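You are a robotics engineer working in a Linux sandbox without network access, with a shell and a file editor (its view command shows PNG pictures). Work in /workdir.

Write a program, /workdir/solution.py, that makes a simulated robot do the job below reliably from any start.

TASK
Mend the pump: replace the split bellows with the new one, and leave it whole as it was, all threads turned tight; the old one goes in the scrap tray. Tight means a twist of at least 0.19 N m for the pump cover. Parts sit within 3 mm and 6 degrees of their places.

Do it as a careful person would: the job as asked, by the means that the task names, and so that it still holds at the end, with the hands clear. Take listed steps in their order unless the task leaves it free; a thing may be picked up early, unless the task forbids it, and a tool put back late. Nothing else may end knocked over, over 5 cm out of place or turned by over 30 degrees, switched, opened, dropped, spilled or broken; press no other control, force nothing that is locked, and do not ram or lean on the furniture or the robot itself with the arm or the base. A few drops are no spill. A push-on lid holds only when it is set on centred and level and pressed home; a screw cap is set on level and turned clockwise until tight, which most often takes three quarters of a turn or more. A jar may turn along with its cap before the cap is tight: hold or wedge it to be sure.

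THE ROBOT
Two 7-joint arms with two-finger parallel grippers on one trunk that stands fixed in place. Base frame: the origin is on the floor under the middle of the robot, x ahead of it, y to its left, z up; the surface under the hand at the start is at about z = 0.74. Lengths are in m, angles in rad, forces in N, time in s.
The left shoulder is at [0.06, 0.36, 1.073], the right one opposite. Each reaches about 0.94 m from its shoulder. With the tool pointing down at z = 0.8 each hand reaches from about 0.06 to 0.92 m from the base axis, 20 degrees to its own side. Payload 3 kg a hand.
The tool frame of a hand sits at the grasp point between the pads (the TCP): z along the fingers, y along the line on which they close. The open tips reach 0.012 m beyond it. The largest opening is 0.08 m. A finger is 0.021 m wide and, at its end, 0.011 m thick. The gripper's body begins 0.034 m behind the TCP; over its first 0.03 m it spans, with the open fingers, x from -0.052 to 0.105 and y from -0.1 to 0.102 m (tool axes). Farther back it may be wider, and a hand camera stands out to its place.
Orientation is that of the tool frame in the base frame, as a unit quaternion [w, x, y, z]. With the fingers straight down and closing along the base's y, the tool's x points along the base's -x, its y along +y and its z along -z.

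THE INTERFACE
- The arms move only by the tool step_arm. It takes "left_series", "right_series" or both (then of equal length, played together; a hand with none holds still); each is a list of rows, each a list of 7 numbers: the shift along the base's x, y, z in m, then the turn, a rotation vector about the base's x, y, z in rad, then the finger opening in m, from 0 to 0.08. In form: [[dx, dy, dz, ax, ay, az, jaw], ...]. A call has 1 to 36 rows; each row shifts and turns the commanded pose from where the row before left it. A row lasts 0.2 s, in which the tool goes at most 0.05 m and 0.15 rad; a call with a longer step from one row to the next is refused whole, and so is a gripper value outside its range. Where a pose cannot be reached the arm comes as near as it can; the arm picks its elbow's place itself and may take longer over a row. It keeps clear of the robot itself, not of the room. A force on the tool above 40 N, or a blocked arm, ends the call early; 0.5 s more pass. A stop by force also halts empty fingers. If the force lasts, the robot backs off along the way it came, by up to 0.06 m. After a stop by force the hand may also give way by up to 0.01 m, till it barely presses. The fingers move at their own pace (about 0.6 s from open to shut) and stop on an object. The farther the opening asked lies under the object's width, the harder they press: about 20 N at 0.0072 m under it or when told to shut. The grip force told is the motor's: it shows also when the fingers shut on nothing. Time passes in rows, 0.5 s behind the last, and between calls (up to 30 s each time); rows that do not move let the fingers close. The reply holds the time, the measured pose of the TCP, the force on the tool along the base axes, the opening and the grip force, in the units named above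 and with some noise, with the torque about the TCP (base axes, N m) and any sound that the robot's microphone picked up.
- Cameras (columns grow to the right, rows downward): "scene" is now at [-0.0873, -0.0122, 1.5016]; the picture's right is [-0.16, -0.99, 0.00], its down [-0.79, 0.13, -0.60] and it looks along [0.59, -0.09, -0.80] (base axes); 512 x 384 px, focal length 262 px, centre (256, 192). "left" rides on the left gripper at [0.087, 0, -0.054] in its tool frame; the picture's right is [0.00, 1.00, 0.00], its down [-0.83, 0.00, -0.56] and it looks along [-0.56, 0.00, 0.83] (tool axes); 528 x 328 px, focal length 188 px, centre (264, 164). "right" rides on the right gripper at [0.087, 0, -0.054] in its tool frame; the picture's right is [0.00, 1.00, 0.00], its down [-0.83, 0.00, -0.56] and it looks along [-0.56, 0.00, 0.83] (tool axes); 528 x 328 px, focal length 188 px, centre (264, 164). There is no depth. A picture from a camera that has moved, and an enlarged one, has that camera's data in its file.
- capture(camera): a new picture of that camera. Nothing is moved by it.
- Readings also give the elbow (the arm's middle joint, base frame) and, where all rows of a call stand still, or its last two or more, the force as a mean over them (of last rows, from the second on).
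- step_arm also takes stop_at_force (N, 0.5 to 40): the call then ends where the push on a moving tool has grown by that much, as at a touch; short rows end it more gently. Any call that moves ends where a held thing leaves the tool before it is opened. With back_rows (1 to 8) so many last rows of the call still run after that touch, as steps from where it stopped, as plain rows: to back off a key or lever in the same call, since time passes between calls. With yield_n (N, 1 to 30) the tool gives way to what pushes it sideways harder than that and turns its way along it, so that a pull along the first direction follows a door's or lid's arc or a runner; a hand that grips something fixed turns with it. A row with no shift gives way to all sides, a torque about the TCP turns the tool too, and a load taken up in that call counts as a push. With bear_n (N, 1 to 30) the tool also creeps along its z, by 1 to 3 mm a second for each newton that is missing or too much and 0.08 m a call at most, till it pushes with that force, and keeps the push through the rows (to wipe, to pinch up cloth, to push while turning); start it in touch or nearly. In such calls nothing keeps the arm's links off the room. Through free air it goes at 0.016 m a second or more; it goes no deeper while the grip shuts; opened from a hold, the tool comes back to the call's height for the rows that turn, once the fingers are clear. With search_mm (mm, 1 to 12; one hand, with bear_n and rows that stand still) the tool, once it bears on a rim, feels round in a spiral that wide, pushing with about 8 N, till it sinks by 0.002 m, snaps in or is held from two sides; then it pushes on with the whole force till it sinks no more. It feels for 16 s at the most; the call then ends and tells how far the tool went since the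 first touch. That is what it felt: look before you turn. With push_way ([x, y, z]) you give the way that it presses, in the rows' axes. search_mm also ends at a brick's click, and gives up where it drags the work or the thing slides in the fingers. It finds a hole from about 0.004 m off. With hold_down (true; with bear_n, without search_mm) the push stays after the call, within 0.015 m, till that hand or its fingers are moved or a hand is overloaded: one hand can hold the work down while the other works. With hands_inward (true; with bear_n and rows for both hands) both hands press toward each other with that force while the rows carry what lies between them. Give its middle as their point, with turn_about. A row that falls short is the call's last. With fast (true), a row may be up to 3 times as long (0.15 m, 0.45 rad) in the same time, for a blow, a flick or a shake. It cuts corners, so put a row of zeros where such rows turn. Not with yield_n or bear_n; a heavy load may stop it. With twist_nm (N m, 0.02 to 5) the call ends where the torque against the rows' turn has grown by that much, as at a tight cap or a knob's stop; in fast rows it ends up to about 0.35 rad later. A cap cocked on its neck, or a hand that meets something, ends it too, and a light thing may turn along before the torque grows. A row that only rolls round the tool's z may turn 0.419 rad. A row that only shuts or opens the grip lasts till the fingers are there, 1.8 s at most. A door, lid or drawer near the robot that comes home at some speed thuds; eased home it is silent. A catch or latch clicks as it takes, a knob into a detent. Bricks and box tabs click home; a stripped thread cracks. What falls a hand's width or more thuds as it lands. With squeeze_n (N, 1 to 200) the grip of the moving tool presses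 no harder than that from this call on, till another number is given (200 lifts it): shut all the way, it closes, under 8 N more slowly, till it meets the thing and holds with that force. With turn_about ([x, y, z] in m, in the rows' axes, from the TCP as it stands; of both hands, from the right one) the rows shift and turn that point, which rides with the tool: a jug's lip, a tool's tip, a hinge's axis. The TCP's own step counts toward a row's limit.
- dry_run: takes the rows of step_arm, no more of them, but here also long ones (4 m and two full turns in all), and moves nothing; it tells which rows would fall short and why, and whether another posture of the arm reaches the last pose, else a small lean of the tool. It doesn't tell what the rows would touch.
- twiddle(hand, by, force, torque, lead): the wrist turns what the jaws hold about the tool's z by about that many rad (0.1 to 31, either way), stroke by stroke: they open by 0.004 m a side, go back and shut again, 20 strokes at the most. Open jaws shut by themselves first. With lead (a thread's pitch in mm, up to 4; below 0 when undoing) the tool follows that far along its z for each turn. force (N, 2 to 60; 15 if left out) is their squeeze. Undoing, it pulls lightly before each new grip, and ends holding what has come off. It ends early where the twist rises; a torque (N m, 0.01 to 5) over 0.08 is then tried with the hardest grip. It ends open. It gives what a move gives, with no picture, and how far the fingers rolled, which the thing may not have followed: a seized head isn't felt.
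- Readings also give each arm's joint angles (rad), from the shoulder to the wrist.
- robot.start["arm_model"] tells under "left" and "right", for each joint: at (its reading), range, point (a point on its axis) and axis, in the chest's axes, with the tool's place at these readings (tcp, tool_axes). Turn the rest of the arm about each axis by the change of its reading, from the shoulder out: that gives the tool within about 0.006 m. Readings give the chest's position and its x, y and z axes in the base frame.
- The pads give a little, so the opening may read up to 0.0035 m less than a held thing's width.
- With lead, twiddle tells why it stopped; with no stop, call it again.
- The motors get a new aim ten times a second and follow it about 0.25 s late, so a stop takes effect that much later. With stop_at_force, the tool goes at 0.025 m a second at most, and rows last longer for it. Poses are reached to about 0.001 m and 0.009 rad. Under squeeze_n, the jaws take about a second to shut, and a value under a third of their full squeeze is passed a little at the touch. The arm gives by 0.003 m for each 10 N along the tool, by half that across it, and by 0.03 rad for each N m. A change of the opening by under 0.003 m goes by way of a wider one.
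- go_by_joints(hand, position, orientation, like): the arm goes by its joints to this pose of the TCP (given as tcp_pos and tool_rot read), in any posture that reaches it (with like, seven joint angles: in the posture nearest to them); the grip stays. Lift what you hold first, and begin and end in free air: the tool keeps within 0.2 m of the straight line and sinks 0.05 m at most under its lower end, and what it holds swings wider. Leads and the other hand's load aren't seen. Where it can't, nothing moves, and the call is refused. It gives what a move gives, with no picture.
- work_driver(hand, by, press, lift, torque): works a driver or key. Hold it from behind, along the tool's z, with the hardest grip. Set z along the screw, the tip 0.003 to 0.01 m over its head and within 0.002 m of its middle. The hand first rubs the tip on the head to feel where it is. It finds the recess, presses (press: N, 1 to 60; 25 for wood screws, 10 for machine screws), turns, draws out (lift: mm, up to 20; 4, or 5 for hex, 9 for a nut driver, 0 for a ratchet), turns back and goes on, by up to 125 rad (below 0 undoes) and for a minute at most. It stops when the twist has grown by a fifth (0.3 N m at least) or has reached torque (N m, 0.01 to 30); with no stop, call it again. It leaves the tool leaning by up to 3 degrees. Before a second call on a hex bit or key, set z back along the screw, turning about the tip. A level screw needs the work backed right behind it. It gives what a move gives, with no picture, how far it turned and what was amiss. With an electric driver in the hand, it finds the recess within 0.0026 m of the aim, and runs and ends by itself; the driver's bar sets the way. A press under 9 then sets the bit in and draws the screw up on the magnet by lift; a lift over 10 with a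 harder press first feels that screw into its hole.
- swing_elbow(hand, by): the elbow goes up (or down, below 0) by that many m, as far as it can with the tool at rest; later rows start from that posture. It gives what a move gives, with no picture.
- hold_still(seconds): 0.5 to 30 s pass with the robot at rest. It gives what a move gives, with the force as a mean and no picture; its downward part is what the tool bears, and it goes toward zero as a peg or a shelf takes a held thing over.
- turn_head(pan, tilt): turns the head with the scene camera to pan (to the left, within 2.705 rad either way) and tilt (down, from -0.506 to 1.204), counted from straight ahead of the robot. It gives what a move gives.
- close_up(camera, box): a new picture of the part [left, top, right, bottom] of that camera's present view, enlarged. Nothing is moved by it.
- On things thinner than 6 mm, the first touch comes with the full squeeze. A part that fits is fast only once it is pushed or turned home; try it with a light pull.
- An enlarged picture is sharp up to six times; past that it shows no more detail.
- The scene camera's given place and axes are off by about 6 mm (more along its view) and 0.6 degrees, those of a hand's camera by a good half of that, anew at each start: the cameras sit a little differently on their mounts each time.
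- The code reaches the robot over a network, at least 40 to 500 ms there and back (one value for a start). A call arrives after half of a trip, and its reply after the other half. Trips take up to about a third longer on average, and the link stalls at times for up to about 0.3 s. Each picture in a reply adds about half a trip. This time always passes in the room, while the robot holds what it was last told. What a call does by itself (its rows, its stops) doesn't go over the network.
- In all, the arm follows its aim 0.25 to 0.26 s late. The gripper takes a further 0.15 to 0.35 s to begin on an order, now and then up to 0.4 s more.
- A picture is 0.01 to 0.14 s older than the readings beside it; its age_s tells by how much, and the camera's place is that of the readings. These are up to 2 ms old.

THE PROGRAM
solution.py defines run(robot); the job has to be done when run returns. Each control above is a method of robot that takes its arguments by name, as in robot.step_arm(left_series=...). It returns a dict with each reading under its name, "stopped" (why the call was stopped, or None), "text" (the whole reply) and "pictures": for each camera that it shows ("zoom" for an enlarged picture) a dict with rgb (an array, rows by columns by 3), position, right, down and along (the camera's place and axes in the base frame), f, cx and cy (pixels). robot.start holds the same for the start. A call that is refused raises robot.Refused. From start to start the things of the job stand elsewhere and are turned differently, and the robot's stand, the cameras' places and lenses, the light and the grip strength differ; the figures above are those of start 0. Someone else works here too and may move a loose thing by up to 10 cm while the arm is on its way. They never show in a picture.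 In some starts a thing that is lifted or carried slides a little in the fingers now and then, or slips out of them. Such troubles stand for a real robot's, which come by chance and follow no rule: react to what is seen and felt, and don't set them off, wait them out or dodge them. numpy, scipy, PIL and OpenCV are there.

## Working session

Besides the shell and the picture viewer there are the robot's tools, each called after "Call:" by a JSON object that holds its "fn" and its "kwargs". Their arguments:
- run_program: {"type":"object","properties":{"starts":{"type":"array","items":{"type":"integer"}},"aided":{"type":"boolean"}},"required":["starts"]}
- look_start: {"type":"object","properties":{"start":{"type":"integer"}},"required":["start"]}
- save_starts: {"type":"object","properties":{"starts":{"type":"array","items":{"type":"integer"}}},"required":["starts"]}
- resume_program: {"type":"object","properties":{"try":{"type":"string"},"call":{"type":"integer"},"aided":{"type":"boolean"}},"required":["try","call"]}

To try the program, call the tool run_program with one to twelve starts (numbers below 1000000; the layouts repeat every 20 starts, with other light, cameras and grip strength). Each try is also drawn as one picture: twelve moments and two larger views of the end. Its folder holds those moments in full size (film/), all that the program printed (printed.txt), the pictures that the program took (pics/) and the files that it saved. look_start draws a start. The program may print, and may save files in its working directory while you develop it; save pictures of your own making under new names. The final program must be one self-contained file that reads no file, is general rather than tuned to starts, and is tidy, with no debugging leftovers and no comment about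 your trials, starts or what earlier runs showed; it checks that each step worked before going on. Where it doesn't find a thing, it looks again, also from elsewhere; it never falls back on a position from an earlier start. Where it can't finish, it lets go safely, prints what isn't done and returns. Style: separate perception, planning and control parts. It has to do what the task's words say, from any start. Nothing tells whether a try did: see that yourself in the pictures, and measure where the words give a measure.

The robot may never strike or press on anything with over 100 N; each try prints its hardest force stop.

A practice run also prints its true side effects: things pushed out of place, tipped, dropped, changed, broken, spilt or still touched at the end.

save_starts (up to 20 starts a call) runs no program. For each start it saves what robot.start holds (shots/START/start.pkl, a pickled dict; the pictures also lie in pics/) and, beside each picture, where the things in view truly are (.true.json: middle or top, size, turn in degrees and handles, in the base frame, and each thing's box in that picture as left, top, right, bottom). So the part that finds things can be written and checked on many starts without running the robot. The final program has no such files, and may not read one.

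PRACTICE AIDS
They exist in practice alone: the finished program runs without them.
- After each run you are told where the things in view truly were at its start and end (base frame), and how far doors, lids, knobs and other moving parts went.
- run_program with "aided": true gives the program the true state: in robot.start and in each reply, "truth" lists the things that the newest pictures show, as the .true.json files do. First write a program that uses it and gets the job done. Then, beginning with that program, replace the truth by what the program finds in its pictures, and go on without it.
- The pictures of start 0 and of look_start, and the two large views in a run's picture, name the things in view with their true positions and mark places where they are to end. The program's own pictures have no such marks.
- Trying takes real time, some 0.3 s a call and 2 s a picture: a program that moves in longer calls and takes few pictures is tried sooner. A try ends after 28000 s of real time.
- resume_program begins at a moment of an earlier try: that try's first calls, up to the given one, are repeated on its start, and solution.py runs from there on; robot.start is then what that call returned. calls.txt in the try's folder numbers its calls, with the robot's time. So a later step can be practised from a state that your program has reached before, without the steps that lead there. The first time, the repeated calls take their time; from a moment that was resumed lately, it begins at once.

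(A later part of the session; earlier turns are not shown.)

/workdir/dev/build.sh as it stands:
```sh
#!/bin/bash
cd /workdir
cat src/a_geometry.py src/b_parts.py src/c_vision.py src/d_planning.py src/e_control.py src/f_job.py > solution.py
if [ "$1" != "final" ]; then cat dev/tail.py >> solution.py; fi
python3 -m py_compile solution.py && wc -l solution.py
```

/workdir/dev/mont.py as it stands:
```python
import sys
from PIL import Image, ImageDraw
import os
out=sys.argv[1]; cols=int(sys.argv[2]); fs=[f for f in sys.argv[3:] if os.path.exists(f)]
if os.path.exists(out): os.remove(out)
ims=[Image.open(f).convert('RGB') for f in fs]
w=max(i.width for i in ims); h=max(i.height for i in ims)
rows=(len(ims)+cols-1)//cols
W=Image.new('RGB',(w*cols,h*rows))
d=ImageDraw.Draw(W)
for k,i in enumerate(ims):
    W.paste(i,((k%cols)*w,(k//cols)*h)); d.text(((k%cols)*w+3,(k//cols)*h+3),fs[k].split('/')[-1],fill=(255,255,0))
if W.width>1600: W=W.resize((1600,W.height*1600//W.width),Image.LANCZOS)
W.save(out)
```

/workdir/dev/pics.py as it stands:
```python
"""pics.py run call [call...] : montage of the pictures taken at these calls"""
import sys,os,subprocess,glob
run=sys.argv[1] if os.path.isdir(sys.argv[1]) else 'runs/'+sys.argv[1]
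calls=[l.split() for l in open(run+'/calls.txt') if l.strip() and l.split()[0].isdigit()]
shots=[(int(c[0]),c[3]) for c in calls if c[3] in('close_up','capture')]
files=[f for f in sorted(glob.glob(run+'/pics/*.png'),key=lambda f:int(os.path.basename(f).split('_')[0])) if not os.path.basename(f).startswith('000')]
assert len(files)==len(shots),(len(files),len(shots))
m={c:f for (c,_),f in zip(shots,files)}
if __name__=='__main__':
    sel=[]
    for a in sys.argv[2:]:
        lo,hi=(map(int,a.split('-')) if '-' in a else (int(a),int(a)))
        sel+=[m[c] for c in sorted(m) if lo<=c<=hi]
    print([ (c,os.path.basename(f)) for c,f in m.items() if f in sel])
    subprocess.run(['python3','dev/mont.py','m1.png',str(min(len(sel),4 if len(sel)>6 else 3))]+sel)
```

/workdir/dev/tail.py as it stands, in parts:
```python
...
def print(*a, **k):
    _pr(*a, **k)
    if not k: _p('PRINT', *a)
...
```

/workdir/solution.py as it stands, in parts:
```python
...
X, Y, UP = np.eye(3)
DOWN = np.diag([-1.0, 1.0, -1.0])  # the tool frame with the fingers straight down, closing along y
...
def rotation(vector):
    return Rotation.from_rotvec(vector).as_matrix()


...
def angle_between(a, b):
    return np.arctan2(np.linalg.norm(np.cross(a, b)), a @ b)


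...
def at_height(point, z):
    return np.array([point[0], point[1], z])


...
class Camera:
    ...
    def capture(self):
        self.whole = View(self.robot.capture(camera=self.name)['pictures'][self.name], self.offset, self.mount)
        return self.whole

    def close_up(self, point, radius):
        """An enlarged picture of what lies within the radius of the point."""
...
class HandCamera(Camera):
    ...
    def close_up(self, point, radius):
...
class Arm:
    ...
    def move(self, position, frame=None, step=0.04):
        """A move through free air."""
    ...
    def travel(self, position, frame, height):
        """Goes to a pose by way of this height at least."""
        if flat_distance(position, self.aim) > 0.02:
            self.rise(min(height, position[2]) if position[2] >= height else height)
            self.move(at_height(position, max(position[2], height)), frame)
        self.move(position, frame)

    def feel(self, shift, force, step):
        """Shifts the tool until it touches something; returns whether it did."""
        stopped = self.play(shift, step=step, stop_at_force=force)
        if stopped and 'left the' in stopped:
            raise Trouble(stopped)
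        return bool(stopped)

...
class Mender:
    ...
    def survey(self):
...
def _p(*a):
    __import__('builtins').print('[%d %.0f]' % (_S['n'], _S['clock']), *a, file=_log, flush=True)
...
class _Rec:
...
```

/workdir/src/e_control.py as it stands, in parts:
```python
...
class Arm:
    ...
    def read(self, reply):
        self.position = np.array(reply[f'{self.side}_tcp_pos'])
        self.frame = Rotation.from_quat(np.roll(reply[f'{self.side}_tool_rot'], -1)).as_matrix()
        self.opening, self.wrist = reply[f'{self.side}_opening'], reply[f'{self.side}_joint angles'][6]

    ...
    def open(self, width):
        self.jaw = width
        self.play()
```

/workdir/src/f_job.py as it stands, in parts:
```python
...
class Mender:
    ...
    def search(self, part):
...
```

```bash
cd /workdir && cat > dev/odd.py <<'EOF'
import re,sys,glob,numpy as np
for d in sorted(sum((glob.glob('runs/'+p+'*') for p in sys.argv[1:] if not p.startswith('-')),[]),key=lambda s:(s.split('_')[0],int(re.search(r'start(\d+)',s).group(1)))):
    L=open(d+'/log.txt').read().split('\n'); out=[]; step=''
    for l in L:
        m=re.search(r'\] (TAKE_OFF|PUT_IN|SCRAP|UNSCREW|TIGHTEN)(.*) (left|right)$',l)
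        if m: step=m.group(1)[0]+m.group(2)
        odd=False
        m=re.search(r'(measure|measure_held) .*sup (\S+) (d|slide) \[(.*?)\]',l)
        if m and '[5 ' not in l and '[10 ' not in l:
            v=np.array(m.group(4).split(),float)
            odd=float(m.group(2))<0.5 or np.abs(v).max()>(2 if m.group(3)=='slide' else 4.5) and not('button' in step and -13<v[2]<0 and np.abs(v[:2]).max()<3)
        if re.search('PRINT|SEARCH|heard|left the|False|out of reach|force on the tool (is|above)|NOTE',l): odd=True
        if odd: out.append('   %s: %s'%(step,re.sub(r' +',' ',re.sub(r'F \[.*?\] T \[.*?\]','',l))[:150]))
    print(d[5:],L[-2]); print('\n'.join(out[:(60 if '-a' in sys.argv else 9)]))
EOF
python3 dev/odd.py 019
```

```text
019_start5 [433 717] END
   P new bellows: [215 362] step [0.5272, -0.1185, 0.8721] op 0.0803 left hand out of reach, approached as far as the arm can: row 4 (row 4: joint 7 at its end (1 is at
   P vent valve: [283 474] PRINT Once more: the vent valve did not go in.
   S: [430 708] PRINT The pump is mended.
019_start6 [391 675] END
   T valve spring: [109 196] measure_held (0.4678 -0.2773 0.8353 tilt 0.1) sup 0.48 slide [ 0.5 0.3 -0.2] 5.2s
   P new bellows: [199 348] step [0.5306, -0.0705, 0.8731] op 0.0801 left hand out of reach, approached as far as the arm can: row 5 (row 5: joint 7 at its end (1 is at
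   S: [388 665] PRINT The pump is mended.
019_start7 [380 570] END
   P pump button: [320 470] measure (0.4682 -0.1664 0.8168 tilt 3.1) sup 0.38 d [-9. -0. -0.3] 2.3s
   S: [377 562] PRINT The pump is mended.
019_start8 [456 609] END
   P pump button: [453 603] PRINT Gave up: the pump button did not get to its place (None). Not done: put the pump button in; screw the cover on tight; make sure that t
019_start9 [348 616] END
   P new bellows: [184 328] step [0.5274, -0.02, 0.8746] op 0.0799 left hand out of reach, approached as far as the arm can: row 6 (row 6: joint 7 at its end (1 is at t
   P new bellows: [196 350] measure_held (0.5289 -0.0188 0.8198 tilt 0.1) sup 0.70 slide [-0. 0. -2.4] 1.4s
   S: [345 606] PRINT The pump is mended.
019_start10 [364 545] END
   P new bellows: [199 297] step [0.6289, -0.0699, 0.8751] op 0.0801 left hand out of reach, approached as far as the arm can: row 5 (row 5: joint 7 at its end (1 is at
   P new bellows: [203 303] measure (0.7449 0.1292 0.7404 tilt 0.0) sup 0.72 d [0.8 4.7 0. ] 1.9s
   S: [361 536] PRINT The pump is mended.
019_start11 [352 499] END
   S: [349 491] PRINT The pump is mended.
019_start12 [341 693] END
   T valve spring: [109 168] measure_held (0.4717 -0.3308 0.8372 tilt 0.2) sup 0.47 slide [-0.2 0.2 -0.2] 6.0s
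   S: [179 269] step [0.4791, 0.0456, 0.8676] op 0.0 stopped in row 8 (right hand): the held thing left the tool; the commanded pose is now the measured one
   S: [179 269] PRINT Once more: the right arm was stopped: stopped in row 8 (right hand): the held thing left the tool; the commanded pose is now the measu
   S: [185 274] measure (0.4691 0.0396 0.8229 tilt 0.3) sup 0.06 d [-11.8 -3. 0. ] 2.3s
   S: [185 274] SEARCH split bellows right
   P new bellows: [220 335] measure (0.6250 0.1161 0.7401 tilt 0.0) sup 0.06 d [ -5. -12.8 0. ] 2.1s
   P new bellows: [220 335] SEARCH new bellows right
   P new bellows: [231 369] PRINT Once more: the new bellows is not to be found.
   P new bellows: [234 378] measure (0.6246 0.1163 0.7401 tilt 0.0) sup 0.07 d [ -5.5 -12.6 0. ] 1.9s
019_start13 [360 630] END
   P new bellows: [187 331] step [0.6288, -0.0215, 0.8732] op 0.0799 left hand out of reach, approached as far as the arm can: row 6 (row 6: joint 7 at its end (1 is at
   P pump button: [276 481] PRINT Once more: the fingers touched something on the way to the pump button.
   P pump button: [280 485] measure (0.7370 -0.2007 0.7404 tilt 0.0) sup 0.05 d [7.4 9.5 0. ] 1.4s
   P pump button: [280 485] SEARCH pump button right
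   S: [357 620] PRINT The pump is mended.
019_start14 [348 507] END
   S: [345 500] PRINT The pump is mended.
019_start15 [333 552] END
   P pump button: [281 454] measure (0.6245 -0.2182 0.8153 tilt 1.2) sup 0.42 d [-7.8 -0.5 -1.1] 2.1s
   S: [330 543] PRINT The pump is mended.
019_start16 [368 617] END
   T valve spring: [105 190] measure_held (0.4681 -0.2802 0.8360 tilt 0.0) sup 0.49 slide [ 0.3 -0.1 -0.2] 5.5s
   S: [365 608] PRINT The pump is mended.
```

```bash
cd /workdir && grep -v 'arm moved\|DRY' runs/019_start8/log.txt | sed -n '/PUT_IN new bellows/,$p' | grep 'PUT_IN\|housing\|-> find\|lower' | cut -c1-130 | head -50
```

```text
[187 264] PUT_IN new bellows right
[189 268]    -> find ([0.6221, 0.0404, 0.7645], ('truth', [0.622, 0.04, 0.763], 0))
[206 294]    -> lower ('gap -0.1', 'off', [-0.0, 0.1])
[210 296]    housing (0.4811 -0.1183 0.7515 tilt 0.0) 0.91 [0.1 0.1 0. ]
[210 296]    -> find ([0.4817, -0.1178, 0.7794], ('truth', [0.481, -0.118, 0.778], 0))
[210 296] PUT_IN pressure plate right
[212 301]    -> find ([0.4116, -0.4272, 0.7485], ('truth', [0.411, -0.428, 0.747], 0))
[232 327]    -> lower ('gap -0.1', 'off', [0.6, 0.5])
[236 329]    housing (0.4808 -0.1182 0.7515 tilt 0.0) 0.94 [-0.3  0.   0. ]
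[236 329]    -> find ([0.4821, -0.1169, 0.7938], ('truth', [0.482, -0.118, 0.792], 0))
[236 329] PUT_IN vent valve right
[238 333]    -> find ([0.4814, -0.3179, 0.7558], ('truth', [0.481, -0.319, 0.754], 0))
[252 353]    -> lower ('gap -0.0', 'off', [0.3, -0.2])
[256 356]    housing (0.4812 -0.1182 0.7515 tilt 0.0) 0.91 [ 0.4 -0.   0. ]
[256 356]    -> find ([0.4819, -0.117, 0.809], ('truth', [0.482, -0.117, 0.807], 0))
[256 356] PUT_IN valve spring right
[258 359]    -> find ([0.4119, -0.3284, 0.7512], ('truth', [0.411, -0.329, 0.75], 0))
[272 383]    -> lower ('gap -0.2', 'off', [-0.2, 0.2])
[276 385]    housing (0.4811 -0.1183 0.7515 tilt 0.0) 0.92 [-0.1 -0.   0. ]
[276 385]    -> find ([0.4821, -0.1165, 0.8153], ('truth', [0.482, -0.117, 0.814], 0))
[276 385] PUT_IN pump button right
[278 389]    -> find ([0.5718, -0.2975, 0.7539], ('truth', [0.572, -0.298, 0.752], 0))
[291 409]    -> lower ('gap -0.2', 'off', [0.4, 0.0])
[295 412]    housing (0.4811 -0.1182 0.7515 tilt 0.0) 0.92 [0.1 0.  0. ]
[295 412]    -> find ([0.4832, -0.116, 0.8196], ('truth', [0.483, -0.116, 0.818], 0))
[298 415]    housing (0.4811 -0.1182 0.7515 tilt 0.0) 0.92 [-0.1  0.   0. ]
[298 415]    -> find ([0.483, -0.116, 0.8196], ('truth', [0.483, -0.116, 0.818], 0))
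[314 437]    -> lower ('gap 0.0', 'off', [0.9, -0.2])
[318 439]    housing (0.4813 -0.1184 0.7515 tilt 0.0) 0.92 [ 0.2 -0.2  0. ]
[318 439]    -> find ([0.4835, -0.1163, 0.8198], ('truth', [0.483, -0.117, 0.818], 0))
[321 443]    housing (0.4811 -0.1183 0.7515 tilt 0.0) 0.92 [-0.2  0.1  0. ]
[321 443]    -> find ([0.4831, -0.1162, 0.8198], ('truth', [0.483, -0.117, 0.818], 0))
[337 466]    -> lower ('gap 0.2', 'off', [0.3, 0.6])
[341 468]    housing (0.4811 -0.1183 0.7515 tilt 0.0) 0.9 [-0.1  0.   0. ]
[341 468]    -> find ([0.4828, -0.1157, 0.82], ('truth', [0.483, -0.116, 0.818], 0))
[344 472]    housing (0.4810 -0.1185 0.7515 tilt 0.0) 0.92 [-0.  -0.2  0. ]
[344 472]    -> find ([0.4829, -0.1159, 0.82], ('truth', [0.483, -0.116, 0.818], 0))
[357 491]    -> lower ('gap 0.1', 'off', [0.6, -0.4])
[361 493]    housing (0.4811 -0.1185 0.7515 tilt 0.0) 0.91 [ 0.1 -0.   0. ]
[361 493]    -> find ([0.4832, -0.1165, 0.8199], ('truth', [0.483, -0.117, 0.818], 0))
[364 496]    housing (0.4811 -0.1184 0.7515 tilt 0.0) 0.9 [0.  0.1 0. ]
[364 496]    -> find ([0.4831, -0.1164, 0.8199], ('truth', [0.483, -0.117, 0.818], 0))
[377 516]    -> lower ('gap 0.0', 'off', [0.0, 0.1])
[381 518]    housing (0.4810 -0.1185 0.7515 tilt 0.0) 0.91 [-0.1 -0.1  0. ]
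[381 518]    -> find ([0.4827, -0.1161, 0.8198], ('truth', [0.483, -0.116, 0.818], 0))
[384 521]    housing (0.4810 -0.1184 0.7515 tilt 0.0) 0.91 [0.  0.1 0. ]
[384 521]    -> find ([0.4826, -0.1162, 0.8198], ('truth', [0.483, -0.116, 0.818], 0))
[398 541]    -> lower ('gap -0.0', 'off', [0.4, 0.7])
[402 544]    housing (0.4811 -0.1184 0.7515 tilt 0.0) 0.91 [0. 0. 0.]
[402 544]    -> find ([0.4824, -0.1156, 0.8197], ('truth', [0.482, -0.116, 0.818], 0))
```

```bash
cd /workdir && grep -v 'arm moved\|DRY' runs/019_start12/log.txt | sed -n '/SCRAP/,$p' | cut -c1-200 | head -22; python3 dev/pics.py 019_start12 170-192
```

```text
[168 251] SCRAP right
[168 251] FIND split bellows right
[170 255]    measure (0.5309 -0.1204 0.7558 tilt 0.4) sup 0.72 d [ 0.8 -0.4  0.7] 1.7s
[171 255]    housing (0.5302 -0.1184 0.7501 tilt 0.0) 0.85 [-1.1  2.   0. ]
[171 255]    -> find ([0.5307, -0.1204, 0.7788], ('truth', [0.531, -0.12, 0.778], 0))
[171 255] PICK split bellows right
[174 260]    measure (0.5308 -0.1202 0.7558 tilt 0.4) sup 0.72 d [-0.1  0.2  0. ] 0.8s
[176 263]    -> pick ('op', 0.0313, 'grip', '(0.0001 -0.0001 0.0447 tilt 179.8)', 'yaw', [0.0, -0.01, -0.0])
[178 265]    measure_held (0.5307 -0.1205 0.8211 tilt 0.4) sup 0.59 slide [ 0.4  0.1 -0.5] 1.4s
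[179 269]    step [0.4791, 0.0456, 0.8676] F [-0.4, 1.2, -0.2] T [-0.16, -0.04, -0.01] op 0.0 stopped in row 8 (right hand): the held thing left the tool; the commanded pose is now the measured one
[179 269] PRINT Once more: the right arm was stopped: stopped in row 8 (right hand): the held thing left the tool; the commanded pose is now the measured one.
[179 269] RECOVER right
[183 272] FIND split bellows right
[185 274]    measure (0.4691 0.0396 0.8229 tilt 0.3) sup 0.06 d [-11.8  -3.    0. ] 2.3s
[185 274] SEARCH split bellows right
[194 301]    measure (0.6280 0.1309 0.7401 tilt 0.0) sup 0.66 d [1.8 0.2 0. ] 1.0s
[194 301]    -> find ([0.628, 0.1309, 0.7631], None)
[194 301] PICK split bellows right
[198 306]    measure (0.6277 0.1313 0.7401 tilt 0.0) sup 0.70 d [-0.3  0.4  0. ] 1.0s
[202 312]    -> pick ('op', 0.0311, 'grip', '(0.0003 -0.0001 0.0452 tilt 179.8)', 'yaw', [0.0, -0.0, -0.0])
[204 314]    measure_held (0.6273 0.1299 0.8224 tilt 0.1) sup 0.66 slide [0.2 0.1 0.2] 1.1s
[206 317]    measure_held (0.4617 0.1044 0.8244 tilt 0.1) sup 0.67 slide [-0.   0.1  0. ] 1.1s
[(170, '200_zoom.png'), (171, '201_zoom.png'), (174, '205_zoom.png'), (178, '209_zoom.png'), (185, '217_zoom.png'), (186, '218_zoom.png'), (188, '220_zoom.png'), (190, '223_zoom.png'), (192, '225_zoom.png')]
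```

View /workdir/m1.png

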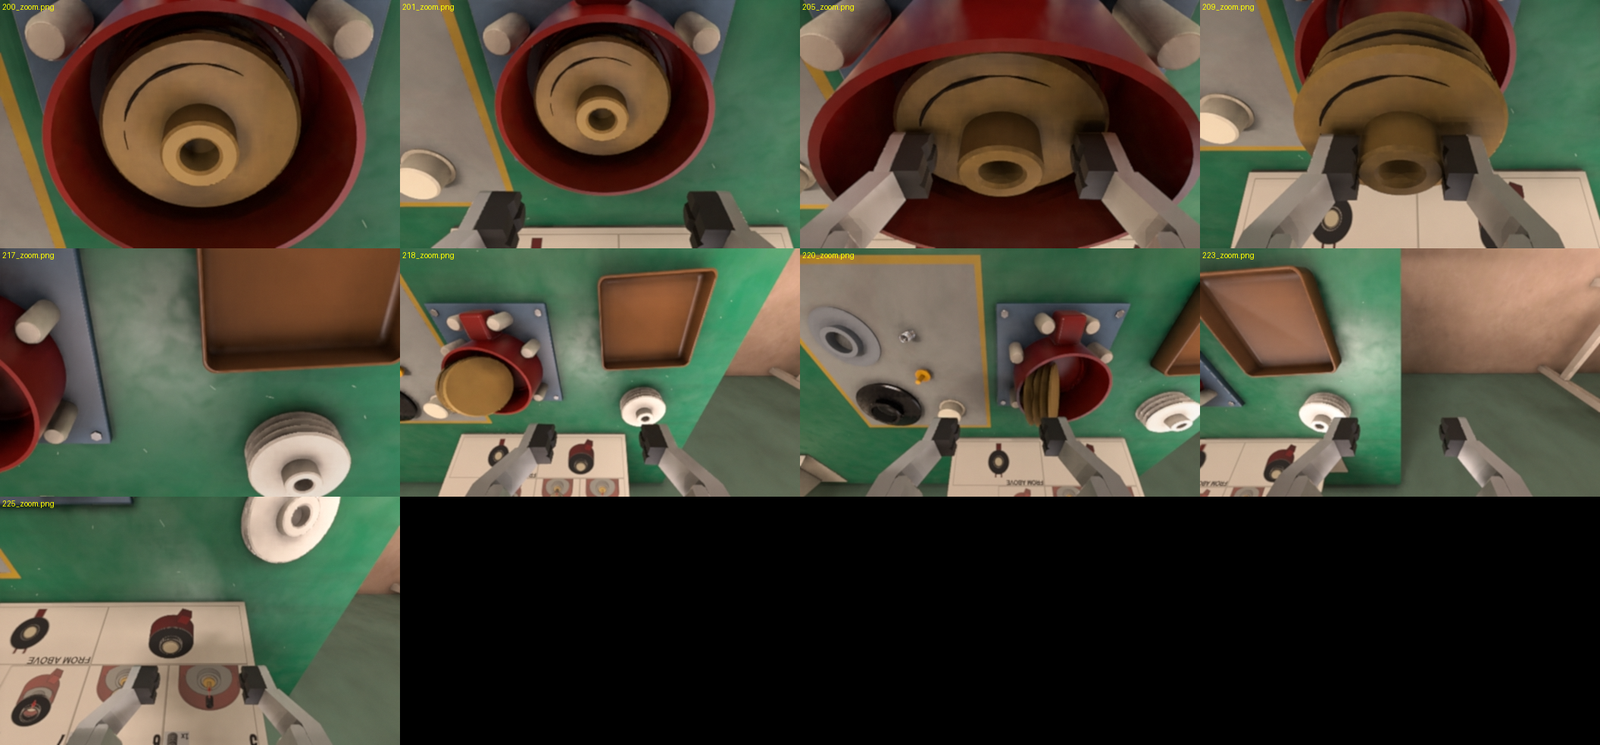

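View /workdir/runs/019_start12/film.png

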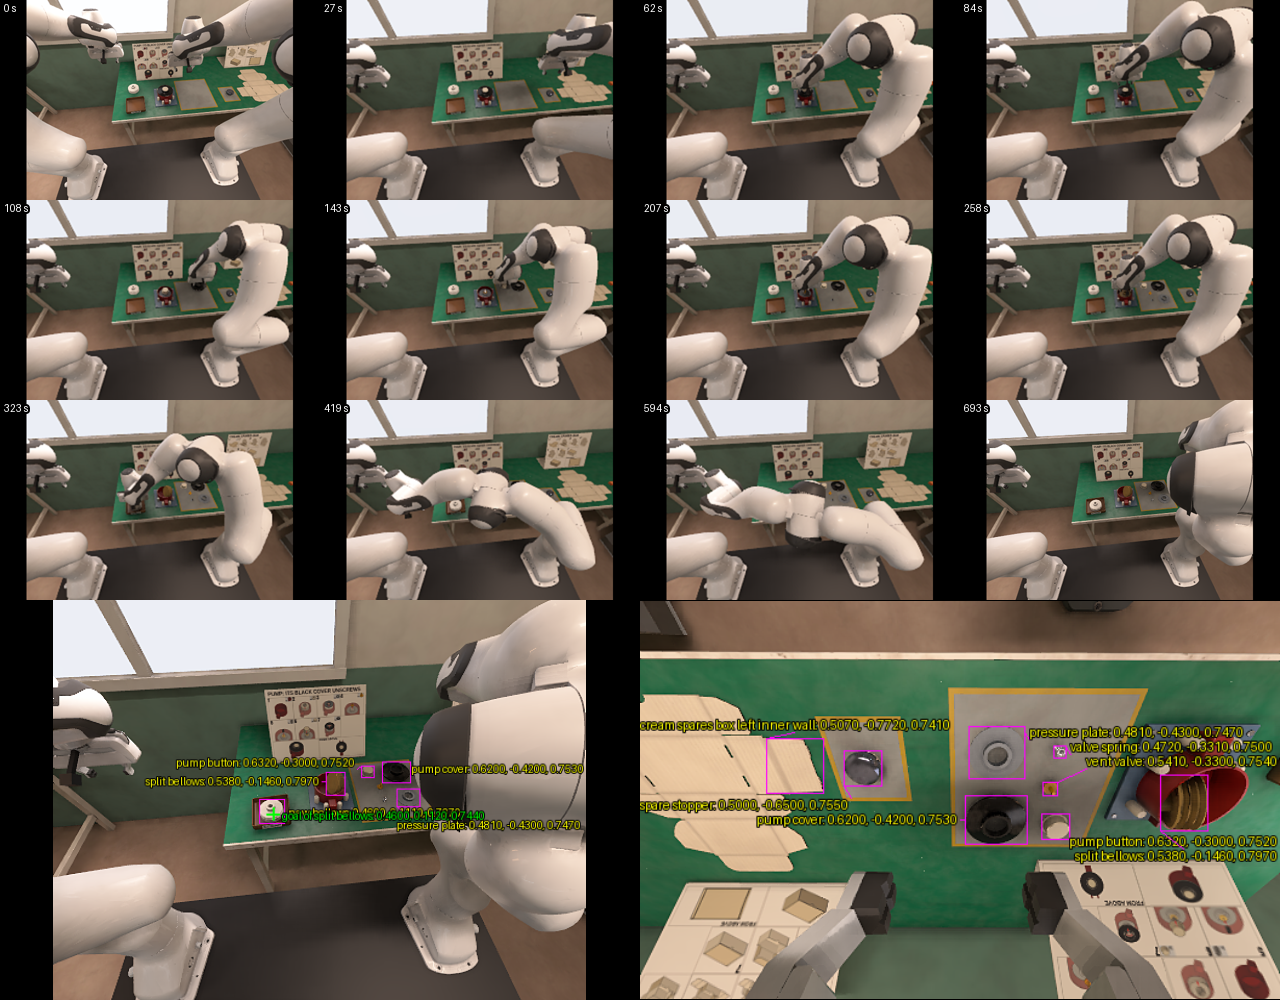

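```bash
cd /workdir && grep -v 'arm moved\|DRY' runs/019_start5/log.txt | grep -B14 -A12 'did not go in' | cut -c1-180; grep -v 'arm moved\|DRY' runs/019_start13/log.txt | grep -B6 -A12 'PRINT Once' | cut -c1-180; python3 dev/pics.py 019_start5 266-290
```

```text
[264 443]    measure (0.5305 -0.1203 0.7556 tilt 0.0) sup 0.65 d [0.2 0.1 0. ] 0.6s
[264 443]    -> find ([0.5308, -0.1197, 0.7928], ('truth', [0.531, -0.12, 0.792], 0))
[264 443] PUT_IN vent valve right
[264 443] FIND vent valve right
[266 448]    measure (0.5314 -0.3297 0.7406 tilt 0.1) sup 0.81 d [ 0. -0.  0.] 0.6s
[266 448]    -> find ([0.5314, -0.3297, 0.7551], ('truth', [0.531, -0.33, 0.754], 0))
[266 448] PICK vent valve right
[270 454]    measure (0.5313 -0.3297 0.7406 tilt 0.1) sup 0.74 d [-0.1 -0.1 -0. ] 0.8s
[273 460]    -> pick ('op', 0.0072, 'grip', '(-0.0004 -0.0000 0.0267 tilt 180.0)', 'yaw', [0.0, 0.0, -0.01])
[275 462]    measure_held (0.5311 -0.3298 0.8227 tilt 0.2) sup 0.74 slide [ 0.1 -0.2 -0.1] 0.4s
[277 466]    measure_held (0.5263 -0.1209 0.8234 tilt 0.1) sup 0.70 slide [-0.1 -0.2  0.1] 0.4s
[277 466] LOWER right
[283 474]    step [0.5316, -0.12, 0.8256] F [0.2, -0.5, 0.4] T [0.01, -0.03, -0.05] op 0.0072 stopped in row 5 (right hand): the force on the tool changed by as much as was asked; 
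[283 474]    -> lower ('gap 5.7', 'off', [1.5, 0.4])
[283 474] PRINT Once more: the vent valve did not go in.
[283 474] RECOVER right
[284 476] PARK right
[286 477]    measure_held (0.5306 -0.1204 0.8221 tilt 0.1) sup 0.70 slide [-0.  -0.1  0. ] 0.6s
[288 480]    measure_held (0.5288 -0.3314 0.8236 tilt 0.2) sup 0.74 slide [ 0.2 -0.1 -0.1] 0.4s
[289 480]    looks_empty True (0.5308 -0.3301 0.7403 tilt 0.0) 0.2s
[289 480] LOWER right
[296 494]    step [0.5306, -0.3299, 0.7673] F [-0.6, 0.3, 0.5] T [0.04, 0.01, -0.02] op 0.0072 stopped in row 3 (right hand): the force on the tool changed by as much as was asked;
[296 494]    -> lower ('gap 0.3', 'off', [0.2, 0.1])
[299 498] FIND vent valve right
[301 499]    measure (0.5299 -0.3296 0.7406 tilt 0.2) sup 0.82 d [-1.1  0.4  0. ] 0.7s
[301 499]    -> find ([0.5299, -0.3296, 0.7551], ('truth', [0.53, -0.33, 0.754], 0))
[301 499] PICK vent valve right
[271 470] FIND pump button right
[273 475]    measure (0.7297 -0.2102 0.7404 tilt 0.0) sup 0.80 d [-0.1  0.   0. ] 0.8s
[273 475]    -> find ([0.7297, -0.2102, 0.7526], ('truth', [0.73, -0.21, 0.752], 0))
[273 475] PICK pump button right
[276 481]    step [0.7297, -0.2094, 0.7764] F [-0.8, 0.5, 0.6] T [-0.03, 0.01, -0.01] op 0.0656 stopped in row 4 (right hand): the force on the tool changed by as much as was asked
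[276 481]   TROUBLE in pick the fingers touched something on the way to the pump button
[276 481] PRINT Once more: the fingers touched something on the way to the pump button.
[276 481] RECOVER right
[278 483] FIND pump button right
[280 485]    measure (0.7370 -0.2007 0.7404 tilt 0.0) sup 0.05 d [7.4 9.5 0. ] 1.4s
[280 485] SEARCH pump button right
[283 490]    measure (0.7331 -0.1486 0.7399 tilt 0.0) sup 0.79 d [0.7 0.  0. ] 1.2s
[283 490]    -> find ([0.7331, -0.1486, 0.7521], ('truth', [0.733, -0.148, 0.752], 0))
[283 490] PICK pump button right
[287 498]    measure (0.7331 -0.1484 0.7399 tilt 0.0) sup 0.73 d [0.1 0.2 0. ] 1.1s
[289 503]    -> pick ('op', 0.0432, 'grip', '(-0.0006 -0.0000 0.0183 tilt 179.8)', 'yaw', [0.0, -0.0, 1.56])
[291 505]    measure_held (0.7325 -0.1486 0.8393 tilt 0.0) sup 0.76 slide [ 0.1 -0.5  0.6] 0.8s
[293 510]    measure_held (0.6271 -0.0192 0.8385 tilt 0.2) sup 0.71 slide [ 0.  -0.1 -0.1] 0.7s
[293 510] LOWER right
[(266, '306_zoom.png'), (270, '310_zoom.png'), (275, '316_zoom.png'), (277, '318_zoom.png'), (286, '327_zoom.png'), (288, '329_zoom.png'), (289, '330_zoom.png')]
```

View /workdir/m1.png

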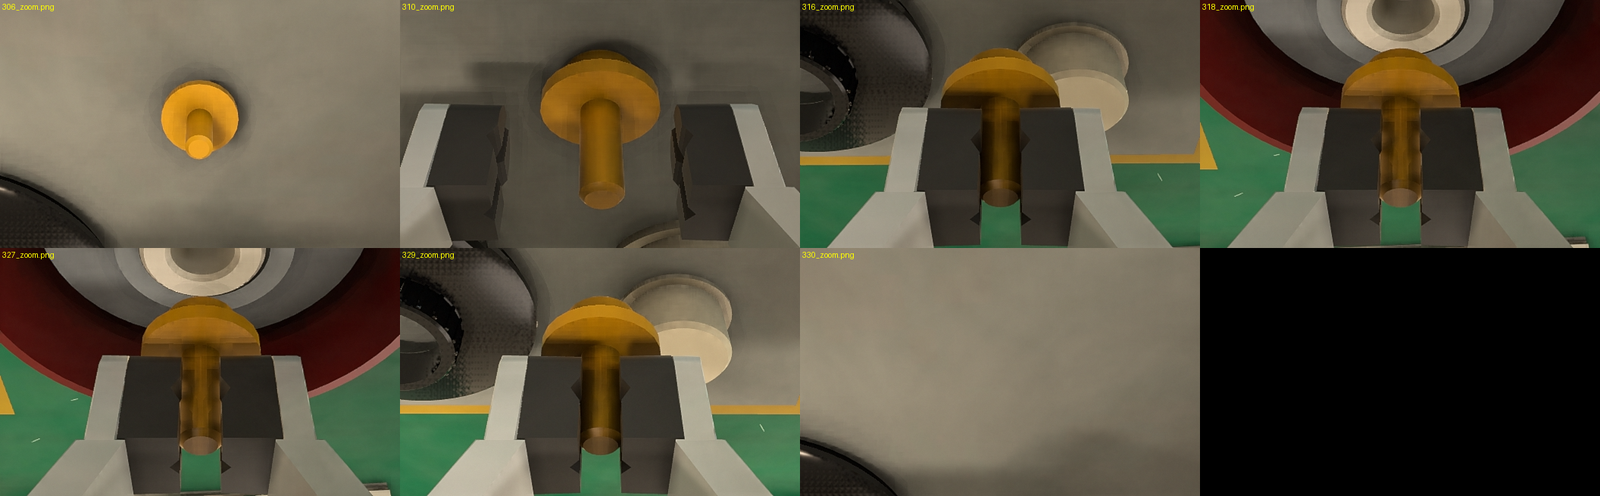

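```bash
cd /workdir && cat > dev/x_pitch.py <<'EOF'


def run(robot):
    m = Mender(_Rec(robot)); m.survey(); a, b = m.right, m.bench
    c = b.mat.foot
    a.jaw = 0.02
    a.travel(c + 0.15 * UP, DOWN, 0.92)
    Z = rotation(UP * 1.57) @ DOWN
    a.move(c + 0.15 * UP, Z)
    for deg in (0, 20, 30, 40, 50, 60, 70, 80, 0, -15, -22, -30, -40, -50, -60):
        F = Z @ rotation(Y * np.radians(deg))
        try:
            a.move(c + 0.11 * UP, F)
            t = a.feel(-0.115 * UP, 3, 0.005)
            _p('NOTE pitch', deg, 'x side up %.2f' % a.frame[2, 0], 'height %.1f' % ((a.position[2] - b.height) * 1000), t, 'actual %.1f' % np.degrees(angle_between(a.frame[:, 2], -UP)))
            a.move(at_height(a.aim, c[2] + 0.11))
        except Trouble as e:
            _p('NOTE', deg, e)
    a.move(c + 0.15 * UP, Z)
    l = m.left
    a.move(np.array([0.5, -0.1, 1.0]), Z)
    robot.turn_head(pan=-0.2, tilt=0.7)
    m.scene.capture(); m.scene.close_up(a.position + 0.06 * UP, 0.2)
    a.move(np.array([0.5, -0.1, 1.0]), DOWN)
    l.move(np.array([0.5, 0.16, 1.1]), rotation(UP * -1.57) @ DOWN)
    l.move(np.array([0.5, 0.16, 1.1]), rotation(X * -0.9) @ rotation(UP * -1.57) @ DOWN)
    m.cameras[l].close_up(a.position + 0.06 * UP, 0.16)
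    _p('END')
EOF
cat > dev/buildx.sh <<'EOF'
#!/bin/bash
cd /workdir; dev/build.sh >/dev/null && cat dev/$1.py >> solution.py && python3 -m py_compile solution.py && wc -l solution.py
EOF
chmod +x dev/buildx.sh; cp solution.py dev/good_v1.py; dev/buildx.sh x_pitch
```

```text
1307 solution.py
```

Call:
{"fn": "run_program", "kwargs": {"starts": [14], "aided": true}}

```text
start 14: the program ran to its end; ended at 172 s after 79 calls; force stops 4, the hardest at 40 N; side effects: none; picture: runs/020_start14/film.png
truly, at the start (base frame, m): new bellows middle [0.658, 0.114, 0.763], turned -164.0 degrees; pump button middle [0.53, -0.12, 0.818], turned -90.0 degrees; pump cover middle [0.53, -0.12, 0.814], turned -90.0 degrees; scrap tray top [0.454, 0.079, 0.744], turned -85.0 degrees; pump lid housing middle [0.52, -0.12, 0.779], turned -90.0 degrees; scrap tray middle [0.454, 0.079, 0.755], turned -85.0 degrees; leaflet middle [0.896, -0.147, 0.873], turned -83.0 degrees
truly, at the end (base frame, m): new bellows middle [0.658, 0.114, 0.763], turned -164.0 degrees; pump button middle [0.532, -0.118, 0.818], turned -87.0 degrees; pump cover middle [0.532, -0.12, 0.814], turned -87.0 degrees; scrap tray top [0.454, 0.079, 0.744], turned -85.0 degrees; pump lid housing middle [0.522, -0.12, 0.779], turned -89.0 degrees; scrap tray middle [0.454, 0.079, 0.755], turned -85.0 degrees; leaflet middle [0.896, -0.147, 0.873], turned -83.0 degrees
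truly, parts that move: cream spares box left inner wall turns from 90 (shut) to 0 (open) degrees: 0 at the start, 0 to 0 on the way, 0 at the end
```

```bash
cd /workdir && grep 'NOTE\|step' runs/020_start14/log.txt | cut -c1-220 | grep -v 'changed by as much'; ls runs/020_start14/pics/*.png | tail -2; python3 dev/mont.py m1.png 2 $(ls runs/020_start14/pics/*.png | tail -2)
```

```text
[27 60]    step [0.5465, -0.3618, 0.752] F [-1.0, -0.2, 1.1] T [0.07, 0.03, -0.01] op 0.0198 stopped in row 21 (right hand): the force on the tool passed its limit at 40 N (the readings are from after the stop); the comm
[27 60] NOTE pitch 0 x side up 0.00 height 12.2 True actual 0.1
[30 67] NOTE pitch 20 x side up 0.34 height 15.1 True actual 20.0
[33 75] NOTE pitch 30 x side up 0.50 height 15.7 True actual 30.0
[36 82] NOTE pitch 40 x side up 0.64 height 16.2 True actual 39.9
[39 89] NOTE pitch 50 x side up 0.77 height 16.1 True actual 50.2
[42 96] NOTE pitch 60 x side up 0.86 height 22.3 True actual 59.5
[45 102]    step [0.55, -0.3608, 0.7939] F [0.0, 0.2, -0.7] T [-0.01, -0.02, 0.0] op 0.0196 the right wrist leant on something, up to 42 N | hardest press of base, trunk or arm so far: 41 N | stopped in row 14 (right han
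[45 102] NOTE pitch 70 x side up 0.94 height 54.1 True actual 69.7
[46 103]    step [0.549, -0.3608, 0.8495] F [-0.3, -0.3, 0.1] T [0.0, -0.04, -0.01] op 0.0196 the right wrist leant on something, up to 10 N | hardest press of base, trunk or arm so far: 41 N
[47 104]    step [0.5453, -0.3612, 0.8497] F [-0.1, -0.2, 0.6] T [0.01, 0.03, -0.01] op 0.0196 hardest press of base, trunk or arm so far: 41 N
[48 106]    step [0.5484, -0.3606, 0.8335] F [-0.2, 0.8, 0.4] T [0.02, -0.01, 0.0] op 0.0196 the right wrist leant on something, up to 43 N | hardest press of base, trunk or arm so far: 41 N | stopped in row 6 (right han
[48 106] NOTE pitch 80 x side up 0.98 height 93.7 True actual 80.0
[49 107]    step [0.5471, -0.3616, 0.8491] F [0.0, 0.4, 0.5] T [-0.05, 0.02, 0.0] op 0.0196 the right wrist leant on something, up to 11 N | hardest press of base, trunk or arm so far: 41 N
[50 110]    step [0.5456, -0.3625, 0.8496] F [0.6, 0.5, -0.1] T [0.01, -0.02, 0.0] op 0.0196 hardest press of base, trunk or arm so far: 41 N
[51 115]    step [0.545, -0.3619, 0.752] F [-0.4, -0.9, 0.3] T [-0.01, 0.02, 0.01] op 0.0196 hardest press of base, trunk or arm so far: 41 N | stopped in row 21 (right hand): the force on the tool passed its limit at 40
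[51 115] NOTE pitch 0 x side up 0.00 height 12.2 True actual 0.0
[52 116]    step [0.5446, -0.3619, 0.851] F [0.7, 0.1, 0.2] T [0.02, 0.01, -0.03] op 0.0196 hardest press of base, trunk or arm so far: 41 N
[53 118]    step [0.5467, -0.3614, 0.8506] F [0.2, -0.4, 0.2] T [0.0, -0.02, -0.01] op 0.0196 hardest press of base, trunk or arm so far: 41 N
[54 122]    step [0.5469, -0.3619, 0.7544] F [-0.7, 0.0, 0.5] T [-0.01, 0.0, 0.01] op 0.0196 hardest press of base, trunk or arm so far: 41 N | stopped in row 21 (right hand): the force on the tool passed its limit at 40
[54 122] NOTE pitch -15 x side up -0.25 height 14.6 True actual 14.7
[55 124]    step [0.5467, -0.3621, 0.8498] F [-0.2, 0.0, -0.1] T [0.02, 0.01, 0.02] op 0.0196 hardest press of base, trunk or arm so far: 41 N
[56 125]    step [0.547, -0.3615, 0.8502] F [0.0, 0.3, -0.4] T [-0.01, 0.03, -0.01] op 0.0196 hardest press of base, trunk or arm so far: 41 N
[57 129] NOTE pitch -22 x side up -0.37 height 15.3 True actual 21.8
[58 131]    step [0.5464, -0.3613, 0.8499] F [0.2, 0.2, 0.2] T [-0.01, -0.02, -0.01] op 0.0196 hardest press of base, trunk or arm so far: 41 N
[59 132]    step [0.5463, -0.3612, 0.8499] F [0.5, -0.3, -0.5] T [0.0, 0.0, 0.01] op 0.0196 hardest press of base, trunk or arm so far: 41 N
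[60 136]    step [0.5459, -0.3606, 0.7556] F [-0.4, 0.2, 1.6] T [0.0, 0.02, 0.0] op 0.0196 hardest press of base, trunk or arm so far: 41 N | stopped in row 21 (right hand): the force on the tool passed its limit at 40 N
[60 136] NOTE pitch -30 x side up -0.50 height 15.8 True actual 30.2
[61 138]    step [0.5454, -0.3612, 0.8501] F [0.3, 0.8, 0.8] T [0.02, -0.04, -0.03] op 0.0199 hardest press of base, trunk or arm so far: 41 N
[62 139]    step [0.5464, -0.362, 0.8499] F [0.1, -0.3, 0.3] T [0.02, 0.01, 0.02] op 0.0199 hardest press of base, trunk or arm so far: 41 N
[63 144] NOTE pitch -40 x side up -0.64 height 23.8 True actual 39.7
[64 145]    step [0.5462, -0.361, 0.8497] F [-0.6, -0.4, -0.2] T [-0.01, 0.02, -0.07] op 0.0199 hardest press of base, trunk or arm so far: 41 N
[65 146]    step [0.5468, -0.3623, 0.8499] F [0.0, 0.8, 0.8] T [-0.01, 0.01, -0.02] op 0.0199 hardest press of base, trunk or arm so far: 41 N
[66 150] NOTE pitch -50 x side up -0.76 height 41.5 True actual 49.8
[67 151]    step [0.5464, -0.3616, 0.8496] F [-0.7, 0.0, -0.8] T [-0.02, 0.01, 0.0] op 0.0199 hardest press of base, trunk or arm so far: 41 N
[68 152]    step [0.5468, -0.362, 0.8497] F [-0.8, -0.2, -0.3] T [0.01, 0.0, 0.03] op 0.0199 hardest press of base, trunk or arm so far: 41 N
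[69 155] NOTE pitch -60 x side up -0.86 height 59.2 True actual 59.6
[70 156]    step [0.5465, -0.3621, 0.8501] F [-0.4, -0.3, 0.4] T [0.0, 0.0, 0.01] op 0.0199 hardest press of base, trunk or arm so far: 41 N
[71 159]    step [0.5468, -0.3626, 0.8899] F [-0.1, 0.1, -0.3] T [0.01, -0.03, 0.03] op 0.0199 hardest press of base, trunk or arm so far: 41 N
[72 161]    step [0.5011, -0.1001, 0.9993] F [-0.6, 0.5, 0.2] T [-0.03, 0.0, 0.01] op 0.0199 hardest press of base, trunk or arm so far: 41 N
[75 166]    step [0.5005, -0.1006, 1.0] F [-1.2, 0.1, -0.6] T [0.0, 0.0, -0.02] op 0.0199 hardest press of base, trunk or arm so far: 41 N
[76 170]    step [0.4994, 0.1581, 1.0986] F [0.0, 0.6, 0.5] T [-0.01, -0.02, 0.01] op 0.0798 hardest press of base, trunk or arm so far: 41 N
[77 172]    step [0.5004, 0.1596, 1.0989] F [0.6, -0.1, 0.3] T [0.0, -0.01, 0.0] op 0.0798 hardest press of base, trunk or arm so far: 41 N
runs/020_start14/pics/096_zoom.png
runs/020_start14/pics/101_zoom.png
```

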